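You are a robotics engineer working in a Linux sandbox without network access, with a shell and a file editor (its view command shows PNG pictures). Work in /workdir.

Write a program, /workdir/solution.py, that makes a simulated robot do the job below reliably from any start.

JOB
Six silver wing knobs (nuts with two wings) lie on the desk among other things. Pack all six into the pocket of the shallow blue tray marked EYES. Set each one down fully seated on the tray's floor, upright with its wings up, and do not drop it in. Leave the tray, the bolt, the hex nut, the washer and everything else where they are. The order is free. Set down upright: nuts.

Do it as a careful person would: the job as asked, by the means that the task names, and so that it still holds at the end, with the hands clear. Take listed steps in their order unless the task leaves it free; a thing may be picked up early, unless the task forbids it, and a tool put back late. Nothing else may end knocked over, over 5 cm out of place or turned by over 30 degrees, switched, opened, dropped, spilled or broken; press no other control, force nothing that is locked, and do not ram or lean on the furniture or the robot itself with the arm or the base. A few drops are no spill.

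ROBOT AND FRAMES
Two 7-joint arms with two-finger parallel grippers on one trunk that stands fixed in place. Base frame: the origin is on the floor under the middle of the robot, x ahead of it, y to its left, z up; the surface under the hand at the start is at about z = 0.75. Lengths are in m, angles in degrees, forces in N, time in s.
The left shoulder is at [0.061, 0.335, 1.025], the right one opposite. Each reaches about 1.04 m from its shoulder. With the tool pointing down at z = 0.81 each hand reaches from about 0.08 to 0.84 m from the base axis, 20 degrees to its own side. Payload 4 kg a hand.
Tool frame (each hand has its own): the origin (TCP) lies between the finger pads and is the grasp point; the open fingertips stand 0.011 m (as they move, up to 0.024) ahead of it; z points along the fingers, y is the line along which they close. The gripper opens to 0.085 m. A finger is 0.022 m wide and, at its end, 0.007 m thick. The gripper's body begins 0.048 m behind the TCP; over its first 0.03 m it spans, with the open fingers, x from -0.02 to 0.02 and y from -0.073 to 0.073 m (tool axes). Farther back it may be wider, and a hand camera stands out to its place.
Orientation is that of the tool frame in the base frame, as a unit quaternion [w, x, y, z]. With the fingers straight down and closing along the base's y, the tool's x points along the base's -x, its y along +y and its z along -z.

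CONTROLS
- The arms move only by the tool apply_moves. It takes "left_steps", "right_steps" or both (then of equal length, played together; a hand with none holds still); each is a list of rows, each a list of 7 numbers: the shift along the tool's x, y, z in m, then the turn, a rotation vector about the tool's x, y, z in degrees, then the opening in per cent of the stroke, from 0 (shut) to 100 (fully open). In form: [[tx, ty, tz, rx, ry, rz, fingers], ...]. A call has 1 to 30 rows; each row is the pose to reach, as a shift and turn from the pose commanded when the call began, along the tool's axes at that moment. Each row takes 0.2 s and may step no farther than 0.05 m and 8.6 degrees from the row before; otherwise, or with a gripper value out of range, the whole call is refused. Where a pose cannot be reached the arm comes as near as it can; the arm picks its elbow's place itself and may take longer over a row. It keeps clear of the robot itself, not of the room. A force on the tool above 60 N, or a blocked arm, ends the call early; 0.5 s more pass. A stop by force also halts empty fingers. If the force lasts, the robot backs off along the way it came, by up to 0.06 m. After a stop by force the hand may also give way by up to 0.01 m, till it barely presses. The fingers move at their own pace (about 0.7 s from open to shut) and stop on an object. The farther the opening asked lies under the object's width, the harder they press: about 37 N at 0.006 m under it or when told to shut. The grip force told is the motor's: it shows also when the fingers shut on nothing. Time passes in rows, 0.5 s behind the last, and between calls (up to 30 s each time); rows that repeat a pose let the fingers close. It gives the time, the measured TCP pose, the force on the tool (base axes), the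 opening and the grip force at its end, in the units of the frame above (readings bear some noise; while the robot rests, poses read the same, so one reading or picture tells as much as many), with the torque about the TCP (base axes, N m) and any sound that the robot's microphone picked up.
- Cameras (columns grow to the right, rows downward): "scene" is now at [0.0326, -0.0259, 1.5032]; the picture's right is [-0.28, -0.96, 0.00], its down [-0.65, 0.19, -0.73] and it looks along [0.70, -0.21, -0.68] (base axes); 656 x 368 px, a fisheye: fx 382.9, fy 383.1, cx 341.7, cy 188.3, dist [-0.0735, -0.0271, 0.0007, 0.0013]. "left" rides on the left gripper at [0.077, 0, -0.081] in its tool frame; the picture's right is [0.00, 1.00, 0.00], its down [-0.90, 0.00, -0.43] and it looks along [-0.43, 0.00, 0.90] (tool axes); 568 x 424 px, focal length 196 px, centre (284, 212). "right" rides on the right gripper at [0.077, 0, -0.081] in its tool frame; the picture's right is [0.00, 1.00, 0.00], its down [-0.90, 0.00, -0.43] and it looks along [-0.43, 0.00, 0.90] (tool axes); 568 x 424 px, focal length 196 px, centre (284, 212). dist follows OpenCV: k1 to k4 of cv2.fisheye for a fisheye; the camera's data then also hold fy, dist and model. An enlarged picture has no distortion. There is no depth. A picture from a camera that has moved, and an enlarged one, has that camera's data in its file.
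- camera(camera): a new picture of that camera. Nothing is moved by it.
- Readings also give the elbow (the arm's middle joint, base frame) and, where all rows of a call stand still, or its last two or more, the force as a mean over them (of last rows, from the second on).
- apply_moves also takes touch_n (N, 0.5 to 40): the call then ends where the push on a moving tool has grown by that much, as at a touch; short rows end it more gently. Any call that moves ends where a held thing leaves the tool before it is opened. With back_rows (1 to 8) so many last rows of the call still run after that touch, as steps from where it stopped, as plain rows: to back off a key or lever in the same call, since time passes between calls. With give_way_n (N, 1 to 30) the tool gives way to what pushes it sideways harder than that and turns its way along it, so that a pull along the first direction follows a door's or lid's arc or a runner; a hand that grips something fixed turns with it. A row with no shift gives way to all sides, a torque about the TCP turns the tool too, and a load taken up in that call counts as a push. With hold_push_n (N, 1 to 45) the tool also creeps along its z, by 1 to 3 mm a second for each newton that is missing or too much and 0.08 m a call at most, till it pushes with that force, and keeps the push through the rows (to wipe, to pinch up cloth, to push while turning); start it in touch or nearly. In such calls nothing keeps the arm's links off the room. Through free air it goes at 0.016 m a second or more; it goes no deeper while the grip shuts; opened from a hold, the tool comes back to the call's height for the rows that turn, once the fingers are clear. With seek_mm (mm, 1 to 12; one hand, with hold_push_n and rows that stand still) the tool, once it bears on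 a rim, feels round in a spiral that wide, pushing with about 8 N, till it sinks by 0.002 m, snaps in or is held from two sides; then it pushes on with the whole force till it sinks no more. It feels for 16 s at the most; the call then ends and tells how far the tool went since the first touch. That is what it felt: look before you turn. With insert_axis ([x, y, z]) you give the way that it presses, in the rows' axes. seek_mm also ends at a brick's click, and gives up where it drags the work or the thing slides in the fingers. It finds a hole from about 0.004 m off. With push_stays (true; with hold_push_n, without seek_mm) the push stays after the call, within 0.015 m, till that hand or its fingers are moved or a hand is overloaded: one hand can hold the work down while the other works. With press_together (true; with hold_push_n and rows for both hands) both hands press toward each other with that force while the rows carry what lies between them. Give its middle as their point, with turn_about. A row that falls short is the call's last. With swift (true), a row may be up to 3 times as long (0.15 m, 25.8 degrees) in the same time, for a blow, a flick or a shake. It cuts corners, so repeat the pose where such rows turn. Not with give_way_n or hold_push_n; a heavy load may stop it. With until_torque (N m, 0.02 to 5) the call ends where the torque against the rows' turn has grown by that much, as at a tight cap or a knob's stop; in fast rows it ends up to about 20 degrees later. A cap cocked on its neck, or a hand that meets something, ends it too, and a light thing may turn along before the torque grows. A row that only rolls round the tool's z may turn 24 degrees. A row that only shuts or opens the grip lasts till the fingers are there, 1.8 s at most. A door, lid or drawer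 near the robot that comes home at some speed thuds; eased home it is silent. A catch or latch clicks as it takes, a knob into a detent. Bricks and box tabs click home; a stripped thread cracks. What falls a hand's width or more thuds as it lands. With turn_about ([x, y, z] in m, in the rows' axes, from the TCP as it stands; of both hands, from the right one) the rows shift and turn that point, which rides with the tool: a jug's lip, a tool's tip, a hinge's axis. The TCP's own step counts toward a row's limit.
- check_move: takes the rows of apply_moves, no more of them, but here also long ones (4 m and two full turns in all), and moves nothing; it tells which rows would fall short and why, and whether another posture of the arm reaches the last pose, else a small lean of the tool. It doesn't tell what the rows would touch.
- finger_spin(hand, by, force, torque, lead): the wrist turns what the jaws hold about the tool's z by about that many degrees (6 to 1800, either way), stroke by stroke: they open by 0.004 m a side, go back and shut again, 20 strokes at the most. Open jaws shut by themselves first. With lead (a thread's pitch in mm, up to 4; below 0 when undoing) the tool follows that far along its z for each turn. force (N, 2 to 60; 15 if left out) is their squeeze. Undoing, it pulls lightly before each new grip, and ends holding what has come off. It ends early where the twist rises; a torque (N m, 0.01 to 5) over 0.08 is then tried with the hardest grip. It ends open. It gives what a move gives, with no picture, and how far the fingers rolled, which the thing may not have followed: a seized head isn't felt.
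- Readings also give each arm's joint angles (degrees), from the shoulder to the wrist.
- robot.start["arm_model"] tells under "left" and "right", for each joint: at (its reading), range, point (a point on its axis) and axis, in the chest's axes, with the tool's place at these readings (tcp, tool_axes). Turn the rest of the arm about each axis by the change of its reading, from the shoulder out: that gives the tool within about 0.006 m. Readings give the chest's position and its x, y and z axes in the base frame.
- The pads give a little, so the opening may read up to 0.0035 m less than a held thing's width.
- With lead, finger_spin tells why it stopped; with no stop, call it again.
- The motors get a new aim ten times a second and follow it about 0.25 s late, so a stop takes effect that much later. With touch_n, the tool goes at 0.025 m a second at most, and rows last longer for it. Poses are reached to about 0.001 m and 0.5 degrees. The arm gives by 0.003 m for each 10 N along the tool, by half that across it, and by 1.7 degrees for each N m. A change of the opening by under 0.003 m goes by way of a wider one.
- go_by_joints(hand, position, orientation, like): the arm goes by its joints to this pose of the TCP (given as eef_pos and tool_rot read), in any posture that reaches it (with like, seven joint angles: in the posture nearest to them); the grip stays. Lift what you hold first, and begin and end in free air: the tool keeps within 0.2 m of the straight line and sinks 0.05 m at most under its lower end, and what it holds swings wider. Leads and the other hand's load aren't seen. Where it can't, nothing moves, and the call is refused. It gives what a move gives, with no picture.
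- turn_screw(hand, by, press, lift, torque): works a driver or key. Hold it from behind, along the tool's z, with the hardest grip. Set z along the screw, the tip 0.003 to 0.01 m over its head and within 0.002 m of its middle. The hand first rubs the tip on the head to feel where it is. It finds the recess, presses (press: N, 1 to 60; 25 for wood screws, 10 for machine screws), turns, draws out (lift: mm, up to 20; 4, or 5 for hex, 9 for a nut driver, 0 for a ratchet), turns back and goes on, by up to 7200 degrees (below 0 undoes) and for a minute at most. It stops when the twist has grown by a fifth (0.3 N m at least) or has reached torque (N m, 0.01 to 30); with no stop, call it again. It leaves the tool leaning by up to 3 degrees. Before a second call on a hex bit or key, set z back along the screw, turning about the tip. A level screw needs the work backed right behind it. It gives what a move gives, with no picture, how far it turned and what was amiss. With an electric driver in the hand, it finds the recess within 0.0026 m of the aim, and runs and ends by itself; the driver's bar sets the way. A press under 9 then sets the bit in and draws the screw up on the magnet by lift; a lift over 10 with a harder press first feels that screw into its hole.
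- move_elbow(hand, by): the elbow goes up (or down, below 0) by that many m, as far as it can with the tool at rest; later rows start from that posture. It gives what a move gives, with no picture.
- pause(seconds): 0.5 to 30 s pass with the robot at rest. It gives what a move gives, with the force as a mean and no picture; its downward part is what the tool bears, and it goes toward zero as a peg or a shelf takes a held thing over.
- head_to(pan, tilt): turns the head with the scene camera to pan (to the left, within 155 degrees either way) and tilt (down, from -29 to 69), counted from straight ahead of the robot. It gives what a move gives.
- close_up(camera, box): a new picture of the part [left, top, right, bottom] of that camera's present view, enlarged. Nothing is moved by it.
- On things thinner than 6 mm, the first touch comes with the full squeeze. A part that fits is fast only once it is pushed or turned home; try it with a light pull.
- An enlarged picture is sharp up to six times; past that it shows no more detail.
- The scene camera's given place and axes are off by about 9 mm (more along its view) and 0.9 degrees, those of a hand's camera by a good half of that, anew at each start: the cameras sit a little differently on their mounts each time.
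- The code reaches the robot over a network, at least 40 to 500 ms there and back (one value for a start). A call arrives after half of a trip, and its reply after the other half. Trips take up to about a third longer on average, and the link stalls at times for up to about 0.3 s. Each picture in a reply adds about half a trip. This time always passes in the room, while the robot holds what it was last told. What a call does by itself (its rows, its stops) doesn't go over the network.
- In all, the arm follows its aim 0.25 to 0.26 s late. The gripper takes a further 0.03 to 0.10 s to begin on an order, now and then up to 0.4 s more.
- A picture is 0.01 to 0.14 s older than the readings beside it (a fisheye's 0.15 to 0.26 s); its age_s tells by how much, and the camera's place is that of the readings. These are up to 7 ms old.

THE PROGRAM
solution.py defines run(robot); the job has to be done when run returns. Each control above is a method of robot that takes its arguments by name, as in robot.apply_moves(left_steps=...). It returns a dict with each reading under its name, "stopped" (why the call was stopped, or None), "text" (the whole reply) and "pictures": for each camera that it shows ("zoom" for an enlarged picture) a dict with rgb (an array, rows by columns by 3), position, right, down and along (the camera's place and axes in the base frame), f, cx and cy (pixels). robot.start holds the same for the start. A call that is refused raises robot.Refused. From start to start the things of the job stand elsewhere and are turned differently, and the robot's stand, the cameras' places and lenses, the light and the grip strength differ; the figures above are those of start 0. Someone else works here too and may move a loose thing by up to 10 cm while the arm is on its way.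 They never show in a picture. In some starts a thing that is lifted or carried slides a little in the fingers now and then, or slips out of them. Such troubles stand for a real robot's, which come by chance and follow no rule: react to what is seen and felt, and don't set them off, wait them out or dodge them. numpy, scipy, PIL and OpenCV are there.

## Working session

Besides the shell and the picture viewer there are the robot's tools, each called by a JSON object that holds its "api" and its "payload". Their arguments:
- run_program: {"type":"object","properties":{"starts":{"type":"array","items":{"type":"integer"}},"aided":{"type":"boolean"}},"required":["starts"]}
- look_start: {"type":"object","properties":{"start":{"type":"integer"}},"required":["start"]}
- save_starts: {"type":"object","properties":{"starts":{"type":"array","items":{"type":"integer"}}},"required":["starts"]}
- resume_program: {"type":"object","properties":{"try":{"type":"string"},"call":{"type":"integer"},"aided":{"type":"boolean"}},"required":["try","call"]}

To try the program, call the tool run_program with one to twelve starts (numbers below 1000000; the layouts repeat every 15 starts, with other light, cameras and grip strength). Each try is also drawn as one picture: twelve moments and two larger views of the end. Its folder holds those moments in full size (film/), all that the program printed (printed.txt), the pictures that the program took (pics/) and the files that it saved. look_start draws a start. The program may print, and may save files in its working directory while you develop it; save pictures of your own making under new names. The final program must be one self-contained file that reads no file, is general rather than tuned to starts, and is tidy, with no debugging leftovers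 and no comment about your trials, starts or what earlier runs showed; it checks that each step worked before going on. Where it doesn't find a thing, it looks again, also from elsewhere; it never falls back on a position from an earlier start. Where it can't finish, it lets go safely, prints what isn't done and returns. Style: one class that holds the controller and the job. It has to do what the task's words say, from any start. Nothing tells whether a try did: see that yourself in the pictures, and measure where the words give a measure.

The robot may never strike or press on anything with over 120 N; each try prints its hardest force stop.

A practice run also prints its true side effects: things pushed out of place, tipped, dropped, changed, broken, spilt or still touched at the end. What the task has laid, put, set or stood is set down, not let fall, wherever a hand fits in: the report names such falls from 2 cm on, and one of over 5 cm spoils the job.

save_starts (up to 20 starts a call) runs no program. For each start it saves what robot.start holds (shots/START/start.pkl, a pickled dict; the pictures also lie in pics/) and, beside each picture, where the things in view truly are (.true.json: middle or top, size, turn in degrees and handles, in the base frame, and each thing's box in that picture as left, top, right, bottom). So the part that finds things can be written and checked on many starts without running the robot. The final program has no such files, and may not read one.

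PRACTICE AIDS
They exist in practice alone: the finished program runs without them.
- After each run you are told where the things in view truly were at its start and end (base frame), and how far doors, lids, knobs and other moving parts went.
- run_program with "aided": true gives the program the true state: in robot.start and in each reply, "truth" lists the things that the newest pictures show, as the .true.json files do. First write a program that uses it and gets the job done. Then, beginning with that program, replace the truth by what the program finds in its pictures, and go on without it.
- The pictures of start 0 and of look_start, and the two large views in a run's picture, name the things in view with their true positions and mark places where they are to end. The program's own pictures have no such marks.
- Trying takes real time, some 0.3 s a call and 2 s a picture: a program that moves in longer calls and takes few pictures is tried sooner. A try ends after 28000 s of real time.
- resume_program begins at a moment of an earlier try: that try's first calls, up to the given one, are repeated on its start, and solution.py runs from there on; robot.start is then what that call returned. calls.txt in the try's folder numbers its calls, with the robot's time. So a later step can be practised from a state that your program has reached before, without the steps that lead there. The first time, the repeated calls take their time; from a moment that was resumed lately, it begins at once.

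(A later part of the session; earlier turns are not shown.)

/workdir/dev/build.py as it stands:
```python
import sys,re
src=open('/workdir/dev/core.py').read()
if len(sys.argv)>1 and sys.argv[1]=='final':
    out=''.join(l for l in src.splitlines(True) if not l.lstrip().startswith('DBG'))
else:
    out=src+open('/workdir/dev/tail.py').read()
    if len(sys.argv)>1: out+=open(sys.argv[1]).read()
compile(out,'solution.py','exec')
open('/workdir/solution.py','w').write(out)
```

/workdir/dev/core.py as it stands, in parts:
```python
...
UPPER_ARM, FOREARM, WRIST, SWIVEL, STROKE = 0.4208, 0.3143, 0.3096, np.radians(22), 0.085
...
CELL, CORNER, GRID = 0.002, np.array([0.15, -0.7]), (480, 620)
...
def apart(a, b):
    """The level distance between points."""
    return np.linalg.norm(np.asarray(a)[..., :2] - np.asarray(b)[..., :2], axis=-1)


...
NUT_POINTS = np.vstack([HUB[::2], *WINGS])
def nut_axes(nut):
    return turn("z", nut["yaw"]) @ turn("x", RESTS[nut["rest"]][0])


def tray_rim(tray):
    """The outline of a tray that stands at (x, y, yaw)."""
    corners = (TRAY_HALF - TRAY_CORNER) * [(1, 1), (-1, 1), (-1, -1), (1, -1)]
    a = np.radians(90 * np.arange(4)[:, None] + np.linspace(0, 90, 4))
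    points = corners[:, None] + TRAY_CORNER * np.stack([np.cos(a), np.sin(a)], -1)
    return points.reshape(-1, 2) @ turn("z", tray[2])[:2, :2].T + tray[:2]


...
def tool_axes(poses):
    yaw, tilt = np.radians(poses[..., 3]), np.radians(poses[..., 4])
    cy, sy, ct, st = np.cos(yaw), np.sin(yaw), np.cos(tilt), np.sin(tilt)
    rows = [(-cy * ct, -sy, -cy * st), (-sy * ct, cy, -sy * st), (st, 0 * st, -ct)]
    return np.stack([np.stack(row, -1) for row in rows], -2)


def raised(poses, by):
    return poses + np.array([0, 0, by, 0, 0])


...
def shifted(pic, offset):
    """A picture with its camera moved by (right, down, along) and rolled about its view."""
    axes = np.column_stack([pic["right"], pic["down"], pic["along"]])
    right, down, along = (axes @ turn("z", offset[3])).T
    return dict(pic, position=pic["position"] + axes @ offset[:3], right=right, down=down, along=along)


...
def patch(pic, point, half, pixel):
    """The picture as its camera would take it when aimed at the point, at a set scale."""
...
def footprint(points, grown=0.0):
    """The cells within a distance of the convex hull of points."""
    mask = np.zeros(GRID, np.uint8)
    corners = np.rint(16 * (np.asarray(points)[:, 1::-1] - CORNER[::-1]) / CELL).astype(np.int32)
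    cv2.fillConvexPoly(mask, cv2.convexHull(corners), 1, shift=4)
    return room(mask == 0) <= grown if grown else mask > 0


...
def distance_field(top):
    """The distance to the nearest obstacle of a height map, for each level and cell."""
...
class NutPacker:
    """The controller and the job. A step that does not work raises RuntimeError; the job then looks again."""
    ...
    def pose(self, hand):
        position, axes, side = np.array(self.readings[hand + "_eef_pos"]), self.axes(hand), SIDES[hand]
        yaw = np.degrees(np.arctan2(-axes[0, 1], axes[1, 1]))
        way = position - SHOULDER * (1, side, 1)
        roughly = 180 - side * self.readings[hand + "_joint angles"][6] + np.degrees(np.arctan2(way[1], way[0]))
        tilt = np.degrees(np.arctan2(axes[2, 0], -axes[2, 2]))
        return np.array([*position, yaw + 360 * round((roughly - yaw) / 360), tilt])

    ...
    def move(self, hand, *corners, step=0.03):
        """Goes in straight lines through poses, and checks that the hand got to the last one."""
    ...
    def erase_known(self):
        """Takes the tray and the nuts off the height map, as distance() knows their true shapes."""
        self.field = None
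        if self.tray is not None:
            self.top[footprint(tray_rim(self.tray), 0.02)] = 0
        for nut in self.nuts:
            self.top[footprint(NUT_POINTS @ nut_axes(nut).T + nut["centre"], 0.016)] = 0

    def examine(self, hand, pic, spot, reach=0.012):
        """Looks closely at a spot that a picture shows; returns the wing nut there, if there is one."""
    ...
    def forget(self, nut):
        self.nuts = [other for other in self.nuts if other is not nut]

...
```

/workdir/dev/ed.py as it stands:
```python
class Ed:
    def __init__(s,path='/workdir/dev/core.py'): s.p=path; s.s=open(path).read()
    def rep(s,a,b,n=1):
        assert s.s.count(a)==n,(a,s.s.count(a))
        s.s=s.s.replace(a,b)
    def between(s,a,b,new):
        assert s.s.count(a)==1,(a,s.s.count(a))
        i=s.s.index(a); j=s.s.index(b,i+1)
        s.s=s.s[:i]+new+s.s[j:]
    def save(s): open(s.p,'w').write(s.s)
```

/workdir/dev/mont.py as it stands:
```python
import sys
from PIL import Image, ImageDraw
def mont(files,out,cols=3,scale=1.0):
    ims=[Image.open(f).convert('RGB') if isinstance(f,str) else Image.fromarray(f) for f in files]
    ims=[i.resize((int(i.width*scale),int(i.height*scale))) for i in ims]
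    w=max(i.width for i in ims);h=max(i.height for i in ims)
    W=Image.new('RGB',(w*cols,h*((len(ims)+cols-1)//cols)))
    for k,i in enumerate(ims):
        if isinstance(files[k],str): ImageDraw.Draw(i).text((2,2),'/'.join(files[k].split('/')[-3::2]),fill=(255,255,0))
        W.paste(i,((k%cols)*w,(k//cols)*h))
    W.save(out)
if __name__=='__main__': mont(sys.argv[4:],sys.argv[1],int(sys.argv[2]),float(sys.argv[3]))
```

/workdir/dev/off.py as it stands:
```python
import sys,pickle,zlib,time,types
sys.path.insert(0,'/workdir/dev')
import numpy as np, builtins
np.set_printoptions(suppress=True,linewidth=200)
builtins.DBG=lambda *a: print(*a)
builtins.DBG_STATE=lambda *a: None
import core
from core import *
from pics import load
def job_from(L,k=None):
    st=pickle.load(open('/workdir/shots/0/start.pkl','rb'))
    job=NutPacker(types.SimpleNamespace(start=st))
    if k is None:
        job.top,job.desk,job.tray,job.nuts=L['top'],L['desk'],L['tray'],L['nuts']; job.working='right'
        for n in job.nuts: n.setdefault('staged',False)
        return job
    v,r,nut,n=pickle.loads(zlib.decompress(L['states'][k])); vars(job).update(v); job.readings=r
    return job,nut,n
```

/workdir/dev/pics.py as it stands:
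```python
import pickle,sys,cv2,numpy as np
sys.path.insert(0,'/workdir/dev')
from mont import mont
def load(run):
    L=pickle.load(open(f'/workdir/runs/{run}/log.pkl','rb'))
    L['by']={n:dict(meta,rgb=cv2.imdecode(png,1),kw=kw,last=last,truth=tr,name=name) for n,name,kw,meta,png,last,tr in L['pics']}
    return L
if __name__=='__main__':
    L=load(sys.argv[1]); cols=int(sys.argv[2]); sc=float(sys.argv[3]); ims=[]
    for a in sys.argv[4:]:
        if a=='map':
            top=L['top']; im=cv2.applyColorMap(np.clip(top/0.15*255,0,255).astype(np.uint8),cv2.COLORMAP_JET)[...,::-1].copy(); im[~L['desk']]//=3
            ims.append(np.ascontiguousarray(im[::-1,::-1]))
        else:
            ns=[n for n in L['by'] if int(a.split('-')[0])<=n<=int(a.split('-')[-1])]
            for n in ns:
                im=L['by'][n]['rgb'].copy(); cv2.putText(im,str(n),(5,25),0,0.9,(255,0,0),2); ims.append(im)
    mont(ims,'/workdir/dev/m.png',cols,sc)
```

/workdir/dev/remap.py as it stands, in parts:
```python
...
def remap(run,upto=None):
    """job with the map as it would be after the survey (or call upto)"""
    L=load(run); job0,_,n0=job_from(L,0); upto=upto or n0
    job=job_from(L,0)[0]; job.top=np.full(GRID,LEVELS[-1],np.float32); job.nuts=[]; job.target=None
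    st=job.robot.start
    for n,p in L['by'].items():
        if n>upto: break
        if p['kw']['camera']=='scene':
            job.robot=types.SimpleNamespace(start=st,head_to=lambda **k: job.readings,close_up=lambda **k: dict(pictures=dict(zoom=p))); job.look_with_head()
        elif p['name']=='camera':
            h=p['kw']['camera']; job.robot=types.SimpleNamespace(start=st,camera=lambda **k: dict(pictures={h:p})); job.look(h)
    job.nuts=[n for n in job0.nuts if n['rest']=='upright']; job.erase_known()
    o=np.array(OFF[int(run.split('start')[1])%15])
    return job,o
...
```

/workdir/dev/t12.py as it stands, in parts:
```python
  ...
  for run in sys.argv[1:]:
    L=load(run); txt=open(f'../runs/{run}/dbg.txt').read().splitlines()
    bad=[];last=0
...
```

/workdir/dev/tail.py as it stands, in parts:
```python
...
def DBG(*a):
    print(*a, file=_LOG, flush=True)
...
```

```bash
cd /workdir/dev; cat > drop2.py <<'E'

# ---- dev only: let nuts fall on purpose somewhere along the carry, to practise the recovery
_play = NutPacker.play
def _dropping(self, hand, poses, **options):
    if not hasattr(self, "rng"):
        self.rng = np.random.default_rng(int(1e6 * abs(self.robot.start["pictures"]["scene"]["position"][1]) + self.robot.start["pictures"]["scene"]["rgb"].sum()) % 99991)
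        self.fall = list(np.cumsum(self.rng.integers(8, 55, 3))); self.rows = 0
    if self.grip and self.openings[hand] == 0 and not options and np.ptp(poses[:, :3], axis=0).max() > 0.002 and self.fall:
        k = self.fall[0] - self.rows
        if k < len(poses) - 1:
            self.fall.pop(0); k = max(k, 1); self.rows += k
            position, axes = np.array(self.readings[hand + "_eef_pos"]), self.axes(hand)
            poses = poses[:k + 2]
            turns = Rotation.from_matrix(axes.T @ tool_axes(poses)).as_rotvec(degrees=True)
            fingers = np.where(np.arange(len(poses)) >= k - 1, 100 * (self.grip["width"] + 0.004) / STROKE, 0)
            self.readings = self.robot.apply_moves(**{hand + "_steps": np.column_stack([(poses[:, :3] - position) @ axes, turns, fingers]).tolist()})
            _play(self, hand, np.array([self.pose(hand)] * 2))
            DBG("DROP", np.round(self.pose(hand), 3)); print("DROP")
            return "it left"
        self.rows += len(poses)
    return _play(self, hand, poses, **options)
NutPacker.play = _dropping
E
python build.py drop2.py
```

```text
(no output)
```

{"api": "run_program", "payload": {"starts": [75,77,78,79,82,84], "aided": true}}

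```text
start 75: the program ran to its end; ended at 545 s after 290 calls; force stops 0; side effects: none; picture: runs/012_start75/film.png
truly, at the start (base frame, m): wing nut middle [0.624, 0.194, 0.76], turned 164.0 degrees; eye tray middle [0.619, -0.095, 0.766], turned -69.0 degrees; wing nut middle [0.663, 0.066, 0.76], turned 85.0 degrees; wing nut middle [0.405, -0.022, 0.76], turned -81.0 degrees; wing nut middle [0.511, -0.149, 0.76], turned -78.0 degrees; wing nut middle [0.45, -0.289, 0.76], turned 108.0 degrees; wing nut middle [0.42, -0.342, 0.76], turned 64.0 degrees; bolt middle [0.53, 0.1, 0.759], turned -90.0 degrees; brass screw eye middle [0.75, 0.15, 0.804], turned -90.0 degrees; nut middle [0.49, -0.025, 0.754], turned -90.0 degrees; brass screw eye middle [0.75, 0.21, 0.804], turned -90.0 degrees; brass screw eye middle [0.75, 0.09, 0.804], turned -90.0 degrees; test block middle [0.75, 0.15, 0.772], turned -90.0 degrees; washer middle [0.56, -0.26, 0.751], turned -90.0 degrees; vision computer middle [0.752, -0.41, 0.934], turned -90.0 degrees; pen pot middle [0.7, -0.25, 0.799], turned -90.0 degrees
truly, at the end (base frame, m): wing nut middle [0.597, -0.102, 0.764], turned -169.0 degrees; eye tray middle [0.619, -0.095, 0.766], turned -69.0 degrees; wing nut middle [0.624, -0.052, 0.764], turned 22.0 degrees; wing nut middle [0.612, -0.138, 0.764], turned -159.0 degrees; wing nut middle [0.654, -0.122, 0.764], turned 22.0 degrees; wing nut middle [0.584, -0.069, 0.764], turned -159.0 degrees; wing nut middle [0.636, -0.086, 0.764], turned 21.0 degrees; capture button middle [0.375, 0.63, 0.784], slid to -0.0 (shut 0.0, open 0.002); washer middle [0.56, -0.26, 0.751], turned -90.0 degrees; vision computer middle [0.752, -0.41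, 0.934], turned -90.0 degrees; pen pot middle [0.7, -0.25, 0.799], turned -90.0 degrees
truly, parts that move: capture button slides from 0 (shut) to 2 (open) mm: -0 at the start, -0 to -0 on the way, -0 at the end; vision computer power button slides from 0 (shut) to 2 (open) mm: -0 at the start, -0 to -0 on the way, -0 at the end
DROP
Looking again, as the right hand did not get where it was sent: it left
Looking again, as the fingers did not close on the nut as they should
DROP
Looking again, as the left hand did not get where it was sent: it left
DROP
Looking again, as the left hand did not get where it was sent: it left
All six wing nuts stand upright in the tray.

start 77: the simulator could not run this start; take another

start 78: the program ran to its end; ended at 392 s after 226 calls; force stops 0; side effects: none; picture: runs/012_start78/film.png
truly, at the start (base frame, m): wing nut middle [0.514, 0.166, 0.76], turned 29.0 degrees; eye tray middle [0.584, -0.04, 0.766], turned 99.0 degrees; wing nut middle [0.426, 0.219, 0.76], turned 146.0 degrees; wing nut middle [0.416, 0.018, 0.76], turned -88.0 degrees; wing nut middle [0.385, -0.064, 0.76], turned 125.0 degrees; wing nut middle [0.559, -0.199, 0.76], turned 7.0 degrees; wing nut middle [0.406, -0.303, 0.76], turned 100.0 degrees; vision computer power button middle [0.513, -0.448, 0.977], slid to -0.0 (shut 0.0, open 0.002); washer middle [0.51, -0.26, 0.751], turned -90.0 degrees; pen pot middle [0.65, -0.25, 0.799], turned -90.0 degrees; vision computer middle [0.702, -0.41, 0.934], turned -90.0 degrees; bolt middle [0.48, 0.1, 0.759], turned -90.0 degrees; nut middle [0.44, -0.025, 0.754], turned -90.0 degrees; eraser middle [0.68, -0.12, 0.756], turned -90.0 degrees; brass screw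 eye middle [0.7, 0.09, 0.804], turned -90.0 degrees; brass screw eye middle [0.7, 0.15, 0.804], turned -90.0 degrees
truly, at the end (base frame, m): wing nut middle [0.561, -0.043, 0.764], turned 9.0 degrees; eye tray middle [0.584, -0.04, 0.766], turned 99.0 degrees; wing nut middle [0.569, -0.08, 0.764], turned 177.0 degrees; wing nut middle [0.6, 0.0, 0.764], turned -172.0 degrees; wing nut middle [0.608, -0.073, 0.764], turned 9.0 degrees; wing nut middle [0.558, -0.007, 0.764], turned 9.0 degrees; wing nut middle [0.604, -0.037, 0.764], turned -171.0 degrees; capture button middle [0.325, 0.63, 0.784], slid to -0.0 (shut 0.0, open 0.002); vision computer middle [0.702, -0.41, 0.934], turned -90.0 degrees; washer middle [0.51, -0.26, 0.751], turned -90.0 degrees; pen pot middle [0.65, -0.25, 0.799], turned -90.0 degrees
truly, parts that move: vision computer power button slides from 0 (shut) to 2 (open) mm: -0 at the start, -0 to -0 on the way, -0 at the end; capture button slides from 0 (shut) to 2 (open) mm: -0 at the start, -0 to -0 on the way, -0 at the end
DROP
Looking again, as the right hand did not get where it was sent: it left
DROP
Looking again, as the right hand did not get where it was sent: it left
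DROP
Looking again, as the right hand did not get where it was sent: it left
All six wing nuts stand upright in the tray.

start 79: the program ran to its end; ended at 420 s after 206 calls; force stops 0; side effects: none; picture: runs/012_start79/film.png
truly, at the start (base frame, m): wing nut middle [0.466, 0.191, 0.76], turned 86.0 degrees; eye tray middle [0.626, 0.041, 0.766], turned -171.0 degrees; wing nut middle [0.524, 0.231, 0.76], turned -16.0 degrees; wing nut middle [0.437, 0.131, 0.76], turned -154.0 degrees; wing nut middle [0.515, -0.138, 0.76], turned -98.0 degrees; wing nut middle [0.436, -0.234, 0.76], turned -43.0 degrees; wing nut middle [0.461, -0.1, 0.76], turned 59.0 degrees; vision computer power button middle [0.563, -0.398, 0.977], slid to -0.0 (shut 0.0, open 0.002); bolt middle [0.53, 0.15, 0.759], turned -90.0 degrees; washer middle [0.56, -0.21, 0.751], turned -90.0 degrees; pen pot middle [0.7, -0.2, 0.799], turned -90.0 degrees; nut middle [0.49, 0.025, 0.754], turned -90.0 degrees; brass screw eye middle [0.75, 0.2, 0.804], turned -90.0 degrees; brass screw eye middle [0.75, 0.26, 0.804], turned -90.0 degrees; vision computer middle [0.752, -0.36, 0.934], turned -90.0 degrees; brass screw eye middle [0.75, 0.14, 0.804], turned -90.0 degrees
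truly, at the end (base frame, m): wing nut middle [0.659, 0.068, 0.764], turned 99.0 degrees; eye tray middle [0.626, 0.041, 0.766], turned -171.0 degrees; wing nut middle [0.595, 0.011, 0.764], turned -81.0 degrees; wing nut middle [0.666, 0.026, 0.764], turned 99.0 degrees; wing nut middle [0.622, 0.064, 0.764], turned -81.0 degrees; wing nut middle [0.628, 0.019, 0.764], turned -81.0 degrees; wing nut middle [0.587, 0.058, 0.764], turned 99.0 degrees; capture button middle [0.375, 0.68, 0.784], slid to -0.0 (shut 0.0, open 0.002); vision computer middle [0.752, -0.36, 0.934], turned -90.0 degrees; bolt middle [0.53, 0.15, 0.759], turned -90.0 degrees
truly, parts that move: vision computer power button slides from 0 (shut) to 2 (open) mm: -0 at the start, -0 to -0 on the way, -0 at the end; capture button slides from 0 (shut) to 2 (open) mm: -0 at the start, -0 to -0 on the way, -0 at the end
DROP
Looking again, as the right hand did not get where it was sent: it left
DROP
Looking again, as the right hand did not get where it was sent: it left
DROP
Looking again, as the right hand did not get where it was sent: it left
All six wing nuts stand upright in the tray.

start 82: the program ran to its end; ended at 581 s after 270 calls; force stops 0; side effects: none; picture: runs/012_start82/film.png
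truly, at the start (base frame, m): wing nut middle [0.519, 0.221, 0.76], turned -165.0 degrees; eye tray middle [0.602, 0.045, 0.766], turned 1.0 degrees; wing nut middle [0.616, 0.158, 0.76], turned -65.0 degrees; wing nut middle [0.455, -0.091, 0.76], turned -92.0 degrees; wing nut middle [0.483, 0.064, 0.76], turned 33.0 degrees; wing nut middle [0.404, -0.162, 0.76], turned 88.0 degrees; wing nut middle [0.604, -0.129, 0.76], turned 2.0 degrees; vision computer power button middle [0.563, -0.398, 0.977], slid to -0.0 (shut 0.0, open 0.002); bolt middle [0.53, 0.15, 0.759], turned -90.0 degrees; washer middle [0.56, -0.21, 0.751], turned -90.0 degrees; pen pot middle [0.7, -0.2, 0.799], turned -90.0 degrees; vision computer middle [0.752, -0.36, 0.934], turned -90.0 degrees; brass screw eye middle [0.75, 0.26, 0.804], turned -90.0 degrees; brass screw eye middle [0.75, 0.2, 0.804], turned -90.0 degrees; nut middle [0.49, 0.025, 0.754], turned -90.0 degrees; brass screw eye middle [0.75, 0.14, 0.804], turned -90.0 degrees
truly, at the end (base frame, m): wing nut middle [0.602, 0.067, 0.764], turned -89.0 degrees; eye tray middle [0.602, 0.045, 0.766], turned 1.0 degrees; wing nut middle [0.565, 0.066, 0.764], turned -89.0 degrees; wing nut middle [0.638, 0.068, 0.764], turned -89.0 degrees; wing nut middle [0.641, 0.023, 0.764], turned 92.0 degrees; wing nut middle [0.566, 0.02, 0.764], turned 91.0 degrees; wing nut middle [0.602, 0.022, 0.764], turned 92.0 degrees; capture button middle [0.375, 0.68, 0.784], slid to -0.0 (shut 0.0, open 0.002); vision computer middle [0.752, -0.36, 0.934], turned -90.0 degrees; bolt middle [0.53, 0.15, 0.759], turned -90.0 degrees
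truly, parts that move: vision computer power button slides from 0 (shut) to 2 (open) mm: -0 at the start, -0 to -0 on the way, -0 at the end; capture button slides from 0 (shut) to 2 (open) mm: -0 at the start, -0 to -0 on the way, -0 at the end
Looking again, as no grip and place suit a nut
DROP
Looking again, as the left hand did not get where it was sent: it left
DROP
Looking again, as the left hand did not get where it was sent: it left
DROP
Looking again, as the left hand did not get where it was sent: it left
All six wing nuts stand upright in the tray.

start 84: the program ran to its end; ended at 520 s after 296 calls; force stops 0; side effects: none; picture: runs/012_start84/film.png
truly, at the start (base frame, m): wing nut middle [0.57, 0.287, 0.76], turned 53.0 degrees; eye tray middle [0.644, 0.064, 0.766], turned -86.0 degrees; wing nut middle [0.42, 0.145, 0.76], turned 45.0 degrees; wing nut middle [0.512, -0.021, 0.76], turned -126.0 degrees; wing nut middle [0.46, -0.104, 0.76], turned -143.0 degrees; wing nut middle [0.453, -0.319, 0.76], turned -36.0 degrees; wing nut middle [0.565, -0.085, 0.76], turned -8.0 degrees; vision computer power button middle [0.563, -0.398, 0.977], slid to -0.0 (shut 0.0, open 0.002); bolt middle [0.53, 0.15, 0.759], turned -90.0 degrees; washer middle [0.56, -0.21, 0.751], turned -90.0 degrees; nut middle [0.49, 0.025, 0.754], turned -90.0 degrees; brass screw eye middle [0.75, 0.2, 0.804], turned -90.0 degrees; brass screw eye middle [0.75, 0.26, 0.804], turned -90.0 degrees; vision computer middle [0.752, -0.36, 0.934], turned -90.0 degrees; brass screw eye middle [0.75, 0.14, 0.804], turned -90.0 degrees; pen pot middle [0.7, -0.2, 0.799], turned -90.0 degrees
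truly, at the end (base frame, m): wing nut middle [0.669, 0.028, 0.764], turned 4.0 degrees; eye tray middle [0.645, 0.063, 0.766], turned -86.0 degrees; wing nut middle [0.624, 0.059, 0.764], turned 3.0 degrees; wing nut middle [0.67, 0.062, 0.764], turned -177.0 degrees; wing nut middle [0.62, 0.096, 0.764], turned -176.0 degrees; wing nut middle [0.627, 0.023, 0.764], turned 4.0 degrees; wing nut middle [0.668, 0.1, 0.764], turned 4.0 degrees; capture button middle [0.375, 0.68, 0.784], slid to -0.0 (shut 0.0, open 0.002); vision computer middle [0.752, -0.36, 0.934], turned -90.0 degrees; washer middle [0.56, -0.21, 0.751], turned -90.0 degrees; bolt middle [0.53, 0.15, 0.759], turned -90.0 degrees
truly, parts that move: vision computer power button slides from 0 (shut) to 2 (open) mm: -0 at the start, -0 to -0 on the way, -0 at the end; capture button slides from 0 (shut) to 2 (open) mm: -0 at the start, -0 to -0 on the way, -0 at the end
DROP
Looking again, as the right hand did not get where it was sent: it left
Looking again, as a nut is no longer where it was seen
DROP
Looking again, as the right hand did not get where it was sent: it left
DROP
Looking again, as the left hand did not get where it was sent: it left
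All six wing nuts stand upright in the tray.
```

```bash
cd /workdir/runs; for s in 75 82 84; do echo == $s; grep -E "TROUBLE|DROP|plan.*(toll|NONE)|set down|camera \{" 012_start$s/dbg.txt | awk '/camera \{/{n++; next} {if(n)printf("  [%d looks]\n",n); n=0; print}' | cut -c1-150 | uniq | awk '!/pick 0.00 place 0.[0-4]/' | head -70; done
```

```text
== 75
  [6 looks]
  plan [ 0.4192 -0.3435  0.7596] 62 upright right hub [  0.419  -0.344   0.775 241.96    0.   ] skew 0 open 0.028 -> [  0.637  -0.087   0.779 201.506 
  [1 looks]
  plan [ 0.4198 -0.3426  0.7596] 64 upright right hub [  0.42   -0.343   0.775 243.898   0.   ] skew 0 open 0.028 -> [  0.637  -0.087   0.779 201.506 
  [1 looks]
  plan [ 0.4198 -0.3426  0.7596] 64 upright right hub [  0.637  -0.087   0.779 201.506   0.   ] skew 0 open 0.028 -> [  0.637  -0.087   0.779 201.506 
  set down 0.0001 True
  [1 looks]
  plan [ 0.4488 -0.2906  0.7596] 108 upright right hub [  0.449  -0.291   0.775 108.449   0.   ] skew 0 open 0.028 -> [  0.651  -0.122   0.779 201.495
  [1 looks]
  plan [ 0.4492 -0.2879  0.7596] 108 upright right hub [  0.449  -0.288   0.775 108.207   0.   ] skew 0 open 0.028 -> [  0.651  -0.122   0.779 201.495
DROP [  0.588  -0.138   0.816 197.152  -3.826]
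TROUBLE the right hand did not get where it was sent: it left
  [1 looks]
  plan [ 0.51   -0.1475  0.7596] 102 upright NONE
  plan [ 0.51   -0.1475  0.7596] 102 upright right fore wing [  0.506  -0.13    0.782 102.227   0.   ] skew 0 open 0.008 -> [  0.635  -0.128   0.786 2
  [1 looks]
  plan [ 0.5098 -0.1477  0.7596] 100 upright NONE
  plan [ 0.5098 -0.1477  0.7596] 100 upright right fore wing [ 0.507 -0.13   0.782 99.553  0.   ] skew 0 open 0.008 -> [  0.635  -0.128   0.786 201.49
  [1 looks]
  plan [ 0.5098 -0.1477  0.7596] 100 upright right fore wing [  0.635  -0.128   0.786 201.495   0.   ] skew 0 open 0.008 -> [  0.635  -0.128   0.786 2
  set down 0.0001 True
  [1 looks]
  plan [ 0.5439 -0.1257  0.7552] 151 on its tips NONE
  plan [ 0.5439 -0.1257  0.7552] 151 on its tips right ends [  0.544  -0.126   0.774 151.359   0.   ] skew 0 open 0.024 -> [  0.44   -0.16    0.775 15
  [1 looks]
  plan [ 0.545  -0.1259  0.7552] 152 on its tips NONE
  plan [ 0.545  -0.1259  0.7552] 152 on its tips right ends [  0.545  -0.126   0.774 151.651   0.   ] skew 0 open 0.024 -> [  0.44   -0.16    0.775 15
TROUBLE the fingers did not close on the nut as they should
  [1 looks]
  plan [ 0.5471 -0.1253  0.7552] 155 on its tips NONE
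  plan [ 0.5471 -0.1253  0.7552] 155 on its tips right ends [  0.547  -0.125   0.774 154.792   0.   ] skew 0 open 0.024 -> [  0.44   -0.16    0.775 15
  [1 looks]
  plan [ 0.5454 -0.1234  0.7552] 156 on its tips NONE
  plan [ 0.5454 -0.1234  0.7552] 156 on its tips right ends [  0.545  -0.123   0.774 155.735   0.   ] skew 0 open 0.024 -> [  0.44   -0.16    0.775 15
  [1 looks]
  plan [ 0.5454 -0.1234  0.7552] 156 on its tips right ends [  0.44   -0.16    0.775 150.      0.   ] skew 0 open 0.024 -> [  0.44   -0.16    0.775 15
  set down -0.0002 True
  [1 looks]
  plan [ 0.4397 -0.1554  0.7552] 152 on its tips NONE
  plan [ 0.4397 -0.1554  0.7552] 152 on its tips left tips [ 0.448 -0.141  0.773 61.97  52.   ] skew -90 open 0.05 -> [  0.425  -0.169   0.779  30.   
  [1 looks]
  plan [ 0.4402 -0.1557  0.7552] 152 on its tips NONE
  plan [ 0.4402 -0.1557  0.7552] 152 on its tips left tips [ 0.448 -0.141  0.773 62.318 52.   ] skew -90 open 0.05 -> [  0.425  -0.169   0.779  30.   
DROP [ 0.441 -0.15   0.816 52.476 23.736]
TROUBLE the left hand did not get where it was sent: it left
  [1 looks]
  plan [0.6214 0.195  0.7596] 163 upright left hub [  0.62    0.195   0.777   0.17  -10.   ] skew 17 open 0.028 -> [  0.595  -0.104   0.781  26.453 -1
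  [1 looks]
  plan [0.6231 0.1946 0.7596] 164 upright left hub [  0.621   0.195   0.777   0.654 -10.   ] skew 17 open 0.028 -> [  0.595  -0.104   0.781  26.453 -1
  [1 looks]
  plan [0.6231 0.1946 0.7596] 164 upright left hub [  0.595  -0.104   0.781  26.453 -10.   ] skew 17 open 0.028 -> [  0.595  -0.104   0.781  26.453 -1
  set down -0.0008 True
  [1 looks]
  plan [0.6607 0.0677 0.7596] 87 upright NONE
  plan [0.6607 0.0677 0.7596] 87 upright left hub [  0.66    0.065   0.778  70.187 -17.   ] skew -17 open 0.021 -> [  0.608  -0.138   0.782  16.802 -1
  [1 looks]
  plan [0.6615 0.0665 0.7596] 85 upright left hub [  0.66    0.064   0.778  67.735 -17.   ] skew -17 open 0.028 -> [  0.608  -0.138   0.782  16.802 -1
  plan [0.6615 0.0665 0.7596] 85 upright left hind wing [  0.659   0.044   0.781  84.735 -17.   ] skew 0 open 0.015 -> [  0.603  -0.061   0.785  21.80
  [1 looks]
  plan [0.6613 0.066  0.7596] 86 upright left hub [  0.66    0.063   0.778  69.33  -17.   ] skew -17 open 0.028 -> [  0.608  -0.138   0.782  16.802 -1
  plan [0.6613 0.066  0.7596] 86 upright left hind wing [  0.66    0.043   0.781  86.33  -17.   ] skew 0 open 0.015 -> [  0.603  -0.061   0.785  21.80
  [1 looks]
  plan [0.6613 0.066  0.7596] 86 upright left hind wing [  0.603  -0.061   0.785  21.802 -17.   ] skew 0 open 0.015 -> [  0.603  -0.061   0.785  21.80
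  set down -0.0005 True
  [1 looks]
  plan [ 0.4026 -0.0233  0.7596] 94 upright left hub [  0.403  -0.025   0.777  93.899 -10.   ] skew 0 open 0.028 -> [  0.609  -0.138   0.781  21.802 -
  [1 looks]
  plan [ 0.4033 -0.0217  0.7596] 100 upright left hub [  0.404  -0.023   0.777  99.559 -10.   ] skew 0 open 0.028 -> [  0.609  -0.138   0.781  21.802 
DROP [  0.404  -0.024   0.808  99.686 -10.011]
== 82
  [6 looks]
  plan [ 0.6028 -0.1285  0.7596] 2 upright right hub [  0.6    -0.129   0.778 182.213  17.   ] skew 0 open 0.028 -> [  0.601   0.021   0.782 271.623  
  [1 looks]
  plan [ 0.6036 -0.1298  0.7596] 2 upright right hub [  0.601  -0.13    0.778 182.221  17.   ] skew 0 open 0.028 -> [  0.601   0.021   0.782 271.623  
  [1 looks]
  plan [ 0.6036 -0.1298  0.7596] 2 upright right hub [  0.601   0.021   0.782 271.623  17.   ] skew 0 open 0.028 -> [  0.603   0.019   0.782 271.679  
  set down -0.0012 True
  [1 looks]
  plan [ 0.7991 -0.1071  0.7596] 150 upright NONE
TROUBLE no grip and place suit a nut
  [6 looks]
  plan [ 0.403  -0.1627  0.7596] 92 upright left hub [ 0.403 -0.163  0.775 92.455  0.   ] skew 0 open 0.028 -> [ 0.6    0.066  0.779 91.634  0.   ] to
  [1 looks]
  plan [ 0.4041 -0.1605  0.7596] 88 upright left hub [ 0.404 -0.16   0.775 88.231  0.   ] skew 0 open 0.028 -> [ 0.6    0.066  0.779 91.634  0.   ] to
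DROP [ 0.405 -0.16   0.817 88.055 -0.324]
TROUBLE the left hand did not get where it was sent: it left
  [1 looks]
  plan [0.5182 0.2216 0.7596] 15 upright left hub [ 0.518  0.222  0.775 14.582  0.   ] skew 0 open 0.028 -> [ 0.6    0.066  0.779 91.634  0.   ] toll 
  [1 looks]
  plan [0.5201 0.2225 0.7596] 14 upright left hub [ 0.52   0.222  0.775 14.362  0.   ] skew 0 open 0.028 -> [ 0.6    0.066  0.779 91.634  0.   ] toll 
  [1 looks]
  plan [0.5201 0.2225 0.7596] 14 upright left hub [ 0.6    0.066  0.779 91.634  0.   ] skew 0 open 0.028 -> [ 0.601  0.068  0.779 91.595  0.   ] toll 
  set down -0.0006 True
  [1 looks]
  plan [0.6149 0.159  0.7596] 115 upright left hub [  0.614   0.161   0.777 115.418  10.   ] skew 0 open 0.028 -> [ 0.64   0.027  0.781 91.595 10.   ]
  [1 looks]
  plan [0.6159 0.1589 0.7596] 116 upright left hub [  0.616   0.159   0.775 115.687   0.   ] skew 0 open 0.028 -> [ 0.564  0.067  0.779 91.595  0.   ]
  [1 looks]
  plan [0.6159 0.1589 0.7596] 116 upright left hub [ 0.564  0.067  0.779 91.595  0.   ] skew 0 open 0.028 -> [ 0.565  0.067  0.779 91.399  0.   ] toll
  set down -0.0008 True
  [1 looks]
  plan [0.4826 0.0644 0.7596] 33 upright left hub [  0.481   0.062   0.778 229.766  17.   ] skew 17 open 0.028 -> [ 0.639  0.028  0.782 96.399 17.   ]
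  plan [0.4826 0.0644 0.7596] 33 upright left fore wing [ 0.498  0.074  0.782 32.766  0.   ] skew 0 open 0.015 -> [ 0.639  0.043  0.786 91.399  0.   ]
  [1 looks]
  plan [0.4839 0.0653 0.7596] 32 upright left hub [  0.483   0.064   0.777  49.187 -10.   ] skew 17 open 0.028 -> [  0.639   0.067   0.781  96.399 -10
  plan [0.4839 0.0653 0.7596] 32 upright left fore wing [ 0.499  0.075  0.782 32.187  0.   ] skew 0 open 0.015 -> [ 0.639  0.043  0.786 91.399  0.   ]
  [1 looks]
  plan [0.4839 0.0653 0.7596] 32 upright left fore wing [ 0.639  0.043  0.786 91.399  0.   ] skew 0 open 0.015 -> [ 0.639  0.043  0.786 91.399  0.   ]
  set down -0.001 True
  [1 looks]
  plan [ 0.454  -0.0902  0.7596] 90 upright left hub [ 0.454 -0.09   0.775 90.082  0.   ] skew 0 open 0.028 -> [ 0.638  0.068  0.779 91.545  0.   ] to
  [1 looks]
  plan [ 0.4551 -0.0894  0.7596] 88 upright left hub [ 0.455 -0.089  0.775 88.153  0.   ] skew 0 open 0.028 -> [ 0.638  0.068  0.779 91.545  0.   ] to
DROP [ 0.495 -0.056  0.817 88.541 -0.   ]
TROUBLE the left hand did not get where it was sent: it left
  [1 looks]
  plan [ 0.4555 -0.0884  0.7596] 87 upright left hub [ 0.456 -0.088  0.775 86.607  0.   ] skew 0 open 0.028 -> [ 0.638  0.068  0.779 91.545  0.   ] to
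  [1 looks]
  plan [ 0.4566 -0.0878  0.7596] 89 upright left hub [ 0.457 -0.088  0.775 89.184  0.   ] skew 0 open 0.028 -> [ 0.638  0.068  0.779 91.545  0.   ] to
  [1 looks]
  plan [ 0.4566 -0.0878  0.7596] 89 upright left hub [ 0.638  0.068  0.779 91.545  0.   ] skew 0 open 0.028 -> [ 0.638  0.069  0.779 91.556  0.   ] to
  set down 0.0006 True
  [1 looks]
  plan [ 0.4054 -0.1609  0.7596] 88 upright left hub [ 0.405 -0.159  0.777 87.525 10.   ] skew 0 open 0.028 -> [ 0.565  0.024  0.781 91.668 10.   ] to
  [1 looks]
  plan [ 0.4042 -0.1609  0.7596] 88 upright left hub [  0.404  -0.163   0.777  88.149 -10.   ] skew 0 open 0.028 -> [  0.565   0.02    0.781  91.668 -
DROP [ 0.433 -0.13   0.819 88.789 -9.896]
TROUBLE the left hand did not get where it was sent: it left
  [1 looks]
  plan [ 0.4066 -0.1602  0.7596] 88 upright left hub [ 0.407 -0.16   0.775 87.96   0.   ] skew 0 open 0.028 -> [ 0.565  0.022  0.779 91.668  0.   ] to
  [1 looks]
  plan [ 0.4053 -0.1602  0.7596] 88 upright left hub [ 0.405 -0.16   0.775 88.379  0.   ] skew 0 open 0.028 -> [ 0.565  0.022  0.779 91.668  0.   ] to
  [1 looks]
  plan [ 0.4053 -0.1602  0.7596] 88 upright left hub [ 0.565  0.022  0.779 91.668  0.   ] skew 0 open 0.028 -> [ 0.565  0.022  0.779 91.668  0.   ] to
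  set down 0.0013 True
== 84
  [7 looks]
  plan [ 0.4528 -0.3186  0.7596] 146 upright NONE
  plan [ 0.4528 -0.3186  0.7596] 146 upright right tips [  0.453  -0.319   0.781 252.85    0.   ] skew 107 open 0.05 -> [  0.4    -0.04    0.781 257. 
  [1 looks]
  plan [ 0.4531 -0.3191  0.7596] 142 upright right hub [  0.453  -0.319   0.775 321.658   0.   ] skew 0 open 0.028 -> [  0.625   0.025   0.779 183.47 
  [1 looks]
  plan [ 0.4527 -0.319   0.7596] 145 upright right hub [  0.453  -0.319   0.775 324.5     0.   ] skew 0 open 0.028 -> [  0.625   0.025   0.779 183.47 
DROP [  0.472  -0.26    0.818 292.108  -4.197]
TROUBLE the right hand did not get where it was sent: it left
  [1 looks]
  plan [ 0.4593 -0.2951  0.7596] 128 upright right hub [  0.459  -0.295   0.775 307.581   0.   ] skew 0 open 0.028 -> [  0.625   0.025   0.779 183.47 
  [1 looks]
TROUBLE a nut is no longer where it was seen
  [1 looks]
  plan [ 0.5106 -0.2824  0.7596] 136 upright right hub [  0.507  -0.279   0.778 316.379 -24.   ] skew 0 open 0.028 -> [  0.66    0.102   0.782 363.47 
  [1 looks]
  plan [ 0.5097 -0.2824  0.7596] 136 upright right hub [  0.506  -0.279   0.778 316.164 -24.   ] skew 0 open 0.028 -> [  0.66    0.102   0.782 363.47 
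DROP [  0.566  -0.12    0.818 334.619 -24.577]
TROUBLE the right hand did not get where it was sent: it left
  [1 looks]
  plan [ 0.5656 -0.1454  0.7552] 146 on its tips NONE
  plan [ 0.5656 -0.1454  0.7552] 146 on its tips right tips [  0.569  -0.141   0.773 236.113   0.   ] skew 90 open 0.05 -> [  0.423  -0.155   0.773 24
  [1 looks]
  plan [ 0.5651 -0.146   0.7552] 147 on its tips NONE
  plan [ 0.5651 -0.146   0.7552] 147 on its tips right tips [  0.568  -0.141   0.773 237.364   0.   ] skew 90 open 0.05 -> [  0.423  -0.155   0.773 24
  [1 looks]
  plan [ 0.5651 -0.146   0.7552] 147 on its tips right tips [  0.423  -0.155   0.773 240.      0.   ] skew 90 open 0.05 -> [  0.423  -0.155   0.773 24
  set down 0.0002 True
  [1 looks]
  plan [ 0.4211 -0.1587  0.7552] 149 on its tips NONE
  plan [ 0.4211 -0.1587  0.7552] 149 on its tips left tips [  0.428  -0.148   0.775 239.408 -40.   ] skew 90 open 0.05 -> [  0.383  -0.19    0.775 210
  [1 looks]
  plan [ 0.4207 -0.1601  0.7552] 146 on its tips NONE
  plan [ 0.4207 -0.1601  0.7552] 146 on its tips left tips [  0.428  -0.15    0.775 236.436 -40.   ] skew 90 open 0.05 -> [  0.383  -0.19    0.775 210
DROP [  0.428  -0.151   0.807 236.433 -40.157]
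TROUBLE the left hand did not get where it was sent: it left
  [1 looks]
  plan [0.571  0.2865 0.7596] 50 upright left hub [  0.57    0.285   0.777 229.748  10.   ] skew 0 open 0.028 -> [  0.665   0.065   0.781 183.47   10.
  [1 looks]
  plan [0.5708 0.2857 0.7596] 54 upright left hub [  0.571   0.286   0.775 233.798   0.   ] skew 0 open 0.028 -> [  0.669   0.028   0.779 183.47    0.
  [1 looks]
  plan [0.5708 0.2857 0.7596] 54 upright left hub [  0.669   0.028   0.779 183.47    0.   ] skew 0 open 0.028 -> [  0.669   0.028   0.779 183.47    0.
  set down -0.0011 True
  [1 looks]
  plan [0.422  0.1446 0.7596] 46 upright left hub [  0.421   0.142   0.778  62.797 -17.   ] skew 17 open 0.028 -> [  0.665   0.062   0.782   8.878 -17
  plan [0.422  0.1446 0.7596] 46 upright left hind wing [  0.433   0.155   0.782 225.797  10.   ] skew 0 open 0.015 -> [  0.639   0.061   0.786 183.87
  [1 looks]
  plan [0.4208 0.1437 0.7596] 46 upright NONE
  plan [0.4208 0.1437 0.7596] 46 upright left hind wing [  0.431   0.155   0.782 225.728  10.   ] skew 0 open 0.015 -> [  0.639   0.061   0.786 183.87
  [1 looks]
  plan [0.4208 0.1437 0.7596] 46 upright left hind wing [  0.639   0.061   0.786 183.878  10.   ] skew 0 open 0.015 -> [  0.639   0.061   0.786 183.87
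  set down -0.0007 True
  [1 looks]
  plan [ 0.5139 -0.0212  0.7596] 59 upright left hub [  0.514  -0.021   0.775 238.984   0.   ] skew 0 open 0.028 -> [  0.668   0.063   0.779 183.82   
  [1 looks]
  plan [ 0.5129 -0.0221  0.7596] 55 upright left hub [  0.513  -0.022   0.775 235.016   0.   ] skew 0 open 0.028 -> [  0.668   0.063   0.779 183.82   
  [1 looks]
  plan [ 0.5129 -0.0221  0.7596] 55 upright left hub [  0.668   0.063   0.779 183.82    0.   ] skew 0 open 0.028 -> [  0.668   0.063   0.779 183.82   
  set down -0.0009 True
  [1 looks]
  plan [ 0.5633 -0.086   0.7596] 173 upright left hub [  0.562  -0.086   0.777 173.111  10.   ] skew 0 open 0.028 -> [  0.664   0.1     0.781 183.845 
  [1 looks]
  plan [ 0.5649 -0.086   0.7596] 172 upright left hub [  0.563  -0.086   0.777 171.812  10.   ] skew 0 open 0.028 -> [  0.664   0.1     0.781 183.845 
  [1 looks]
  plan [ 0.5649 -0.086   0.7596] 172 upright left hub [  0.664   0.1     0.781 183.845  10.   ] skew 0 open 0.028 -> [  0.664   0.1     0.781 183.845 
  set down -0.0006 True
  [1 looks]
  plan [ 0.4597 -0.1046  0.7596] 38 upright left hub [  0.458  -0.106   0.777 218.481  10.   ] skew 0 open 0.028 -> [  0.62    0.097   0.781 183.834  
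  [1 looks]
  plan [ 0.4609 -0.1054  0.7596] 37 upright left hub [  0.459  -0.107   0.777 217.199  10.   ] skew 0 open 0.028 -> [  0.62    0.097   0.781 183.834  
```

```bash
cd /workdir/dev; cat > t27.py <<'E'
# fit scores of true and false candidates, from the logs
from off import *
from mont import mont
import re,os,ast
builtins.DBG=lambda *a:None
rows=[]
for run in sorted(os.listdir('../runs')):
    if run[:3] not in sys.argv[1:]: continue
    L=load(run); n=0; truth=[]
    for l in open(f'../runs/{run}/dbg.txt'):
        if l.startswith('#'): n=int(l[1:].split()[0])
        if l.strip().startswith('fit ['):
            f=[ast.literal_eval(x) for x in re.findall(r"\('.*?\)",l)]; b=max(f,key=lambda x:x[3]); p=L['by'][n]
            T=[t for t in p['truth'] if t['name']=='wing nut']
            d=min([apart(t['centre'],b[1]) for t in T]+[9])
            rows.append((run,n,b,d,f[0][3],p if (d>0.006 and b[3]>0.34) or (d<=0.006 and b[3]<0.45) else None))
true=[r for r in rows if r[3]<=0.006]; false=[r for r in rows if r[3]>0.006]
print(len(true),len(false))
bins=[-1,.2,.25,.3,.35,.4,.45,.5,.55,.6,1]
for name,R in (('true',true),('false',false)):
    for up in (True,False): print(name,'upright' if up else 'lying',np.histogram([r[2][3] for r in R if (r[2][0]=='upright')==up],bins)[0])
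ims=[]
for R,col in ((sorted(false,key=lambda r:-r[2][3]+0.1*(r[2][0]!='upright'))[:16],(255,0,0)),(sorted(true,key=lambda r:r[2][3])[:16],(0,255,0))):
  for run,n,b,d,u,p in R:
    if p is None: continue
    v=patch(shifted(p,L['mounts'][p['kw']['camera']]),np.r_[b[1],0.758],0.035,0.00045)['rgb']; cv2.putText(v,'%s#%d %s %.2f'%(run[-2:],n,b[0][-4:],b[3]),(2,12),0,0.42,col,1); ims.append(v)
mont(ims,'m.png',8,1)
E
python t27.py 011 012
```

```text
Traceback (most recent call last):
  File "/workdir/dev/t27.py", line 9, in <module>
    L=load(run); n=0; truth=[]
  File "/workdir/dev/pics.py", line 5, in load
    L=pickle.load(open(f'/workdir/runs/{run}/log.pkl','rb'))
                  ~~~~^^^^^^^^^^^^^^^^^^^^^^^^^^^^^^^^^^^^^
FileNotFoundError: [Errno 2] No such file or directory: '/workdir/runs/012_start77/log.pkl'
```

View /workdir/dev/m.png

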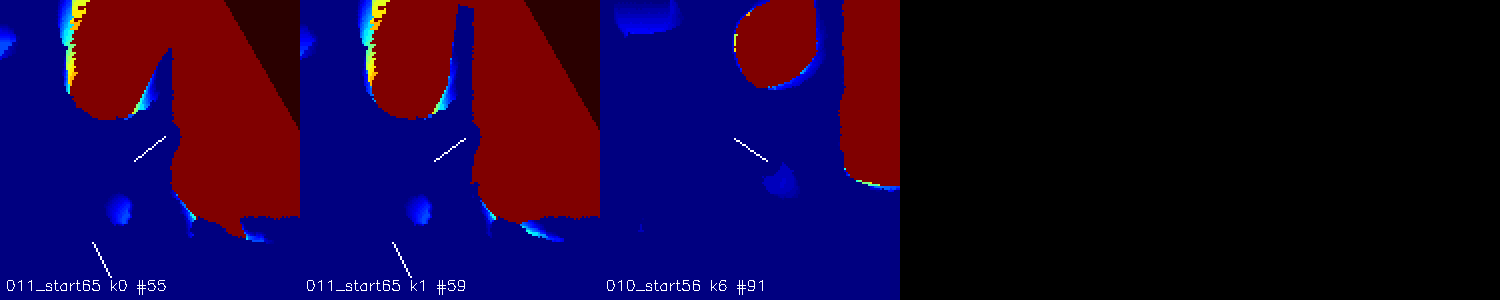

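```bash
cd /workdir/dev; sed -i "s/if run\[:3\] not in sys.argv\[1:\]: continue/if run[:3] not in sys.argv[1:] or not os.path.exists(f'..\/runs\/{run}\/log.pkl'): continue/" t27.py t26.py; sed -i "s/rows.append((run,n,b,d,f\[0\]\[3\],p if/rows.append((run,n,b,d,f[0][3],shifted(p,L['mounts'][p['kw']['camera']]) if/; s/v=patch(shifted(p,L\['mounts'\]\[p\['kw'\]\['camera'\]\]),/v=patch(p,/" t27.py; python t27.py 011 012
```

```text
420 271
true upright [  0   0   1   0   1   1   2  15  41 345]
true lying [0 0 0 0 0 0 0 0 5 9]
false upright [19 26 20  6  5  1  0  0  0  0]
false lying [47 52 44 29 15  5  1  1  0  0]
```

View /workdir/dev/m.png

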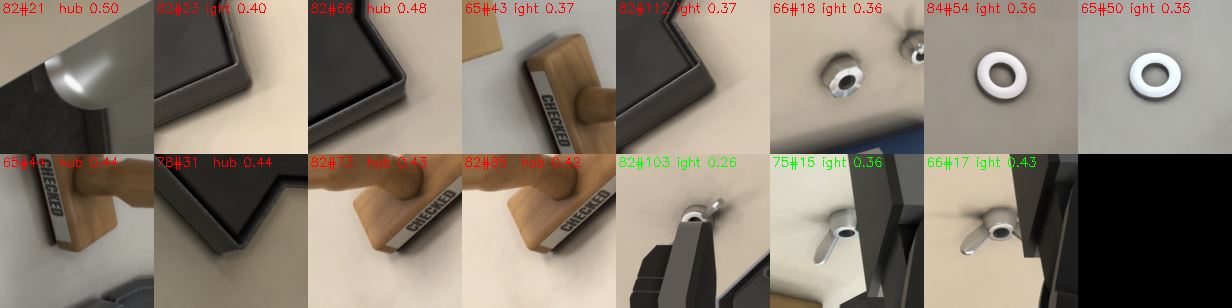

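```bash
cd /workdir/dev; cat > e22.py <<'E'
from ed import Ed
e=Ed()
e.rep('(0.4 if nut["rest"] == "upright" else 0.5)','(0.45 if nut["rest"] == "upright" else 0.52)')
e.between('    def erase_known(self):','    def examine(self','')
e.rep('''        if self.field is None:
            gap, nearest = ndimage.distance_transform_edt(~self.desk, CELL, return_indices=True)
            self.field = distance_field(np.where(gap < 0.05, self.top[tuple(nearest)], 0))
''','''        if self.field is None:
            self.field = distance_field(self.other_things())
''')
e.rep('''    def distance(self, points):''','''    def other_things(self):
        """The height map less the tray and the nuts, whose shapes are known. It ends a little off the desk."""
        top = self.top.copy()
        if self.tray is not None:
            top[footprint(tray_rim(self.tray), 0.02)] = 0
        for nut in self.nuts:
            top[round_nut(nut)] = 0
        gap, nearest = ndimage.distance_transform_edt(~self.desk, CELL, return_indices=True)
        return np.where(gap < 0.05, top[tuple(nearest)], 0)

    def distance(self, points):''')
e.rep('''def hull_of(mask):''','''def round_nut(nut):
    """The cells on which a nut and its shadow show in the height map."""
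    return footprint(NUT_POINTS @ nut_axes(nut).T + nut["centre"], 0.016)


def hull_of(mask):''')
e.rep('''        self.erase_known()
        DBG("      spots"''','''        self.field = None
        DBG("      spots"''')
e.rep('''        known.update(nut)
        self.erase_known()
''','''        known.update(nut)
        self.field = None
''')
e.rep('''        self.nuts = [other for other in self.nuts if other is not nut]
''','''        self.nuts = [other for other in self.nuts if other is not nut]
        self.field = None
''')
e.rep('''        self.forget(nut)
        self.move(hand, raised(self.pose(hand), CARRY''','''        self.top[round_nut(nut)] = 0
        self.forget(nut)
        self.move(hand, raised(self.pose(hand), CARRY''')
e.save()
E
python e22.py; sed -i 's/; job.erase_known()/; job.field=None/' remap.py; grep -n "erase_known" core.py; awk 'length>120 && !/^ *DBG/{print FILENAME": "FNR": "length}' core.py
```

```text
core.py: 185: 123
core.py: 645: 121
core.py: 864: 133
```

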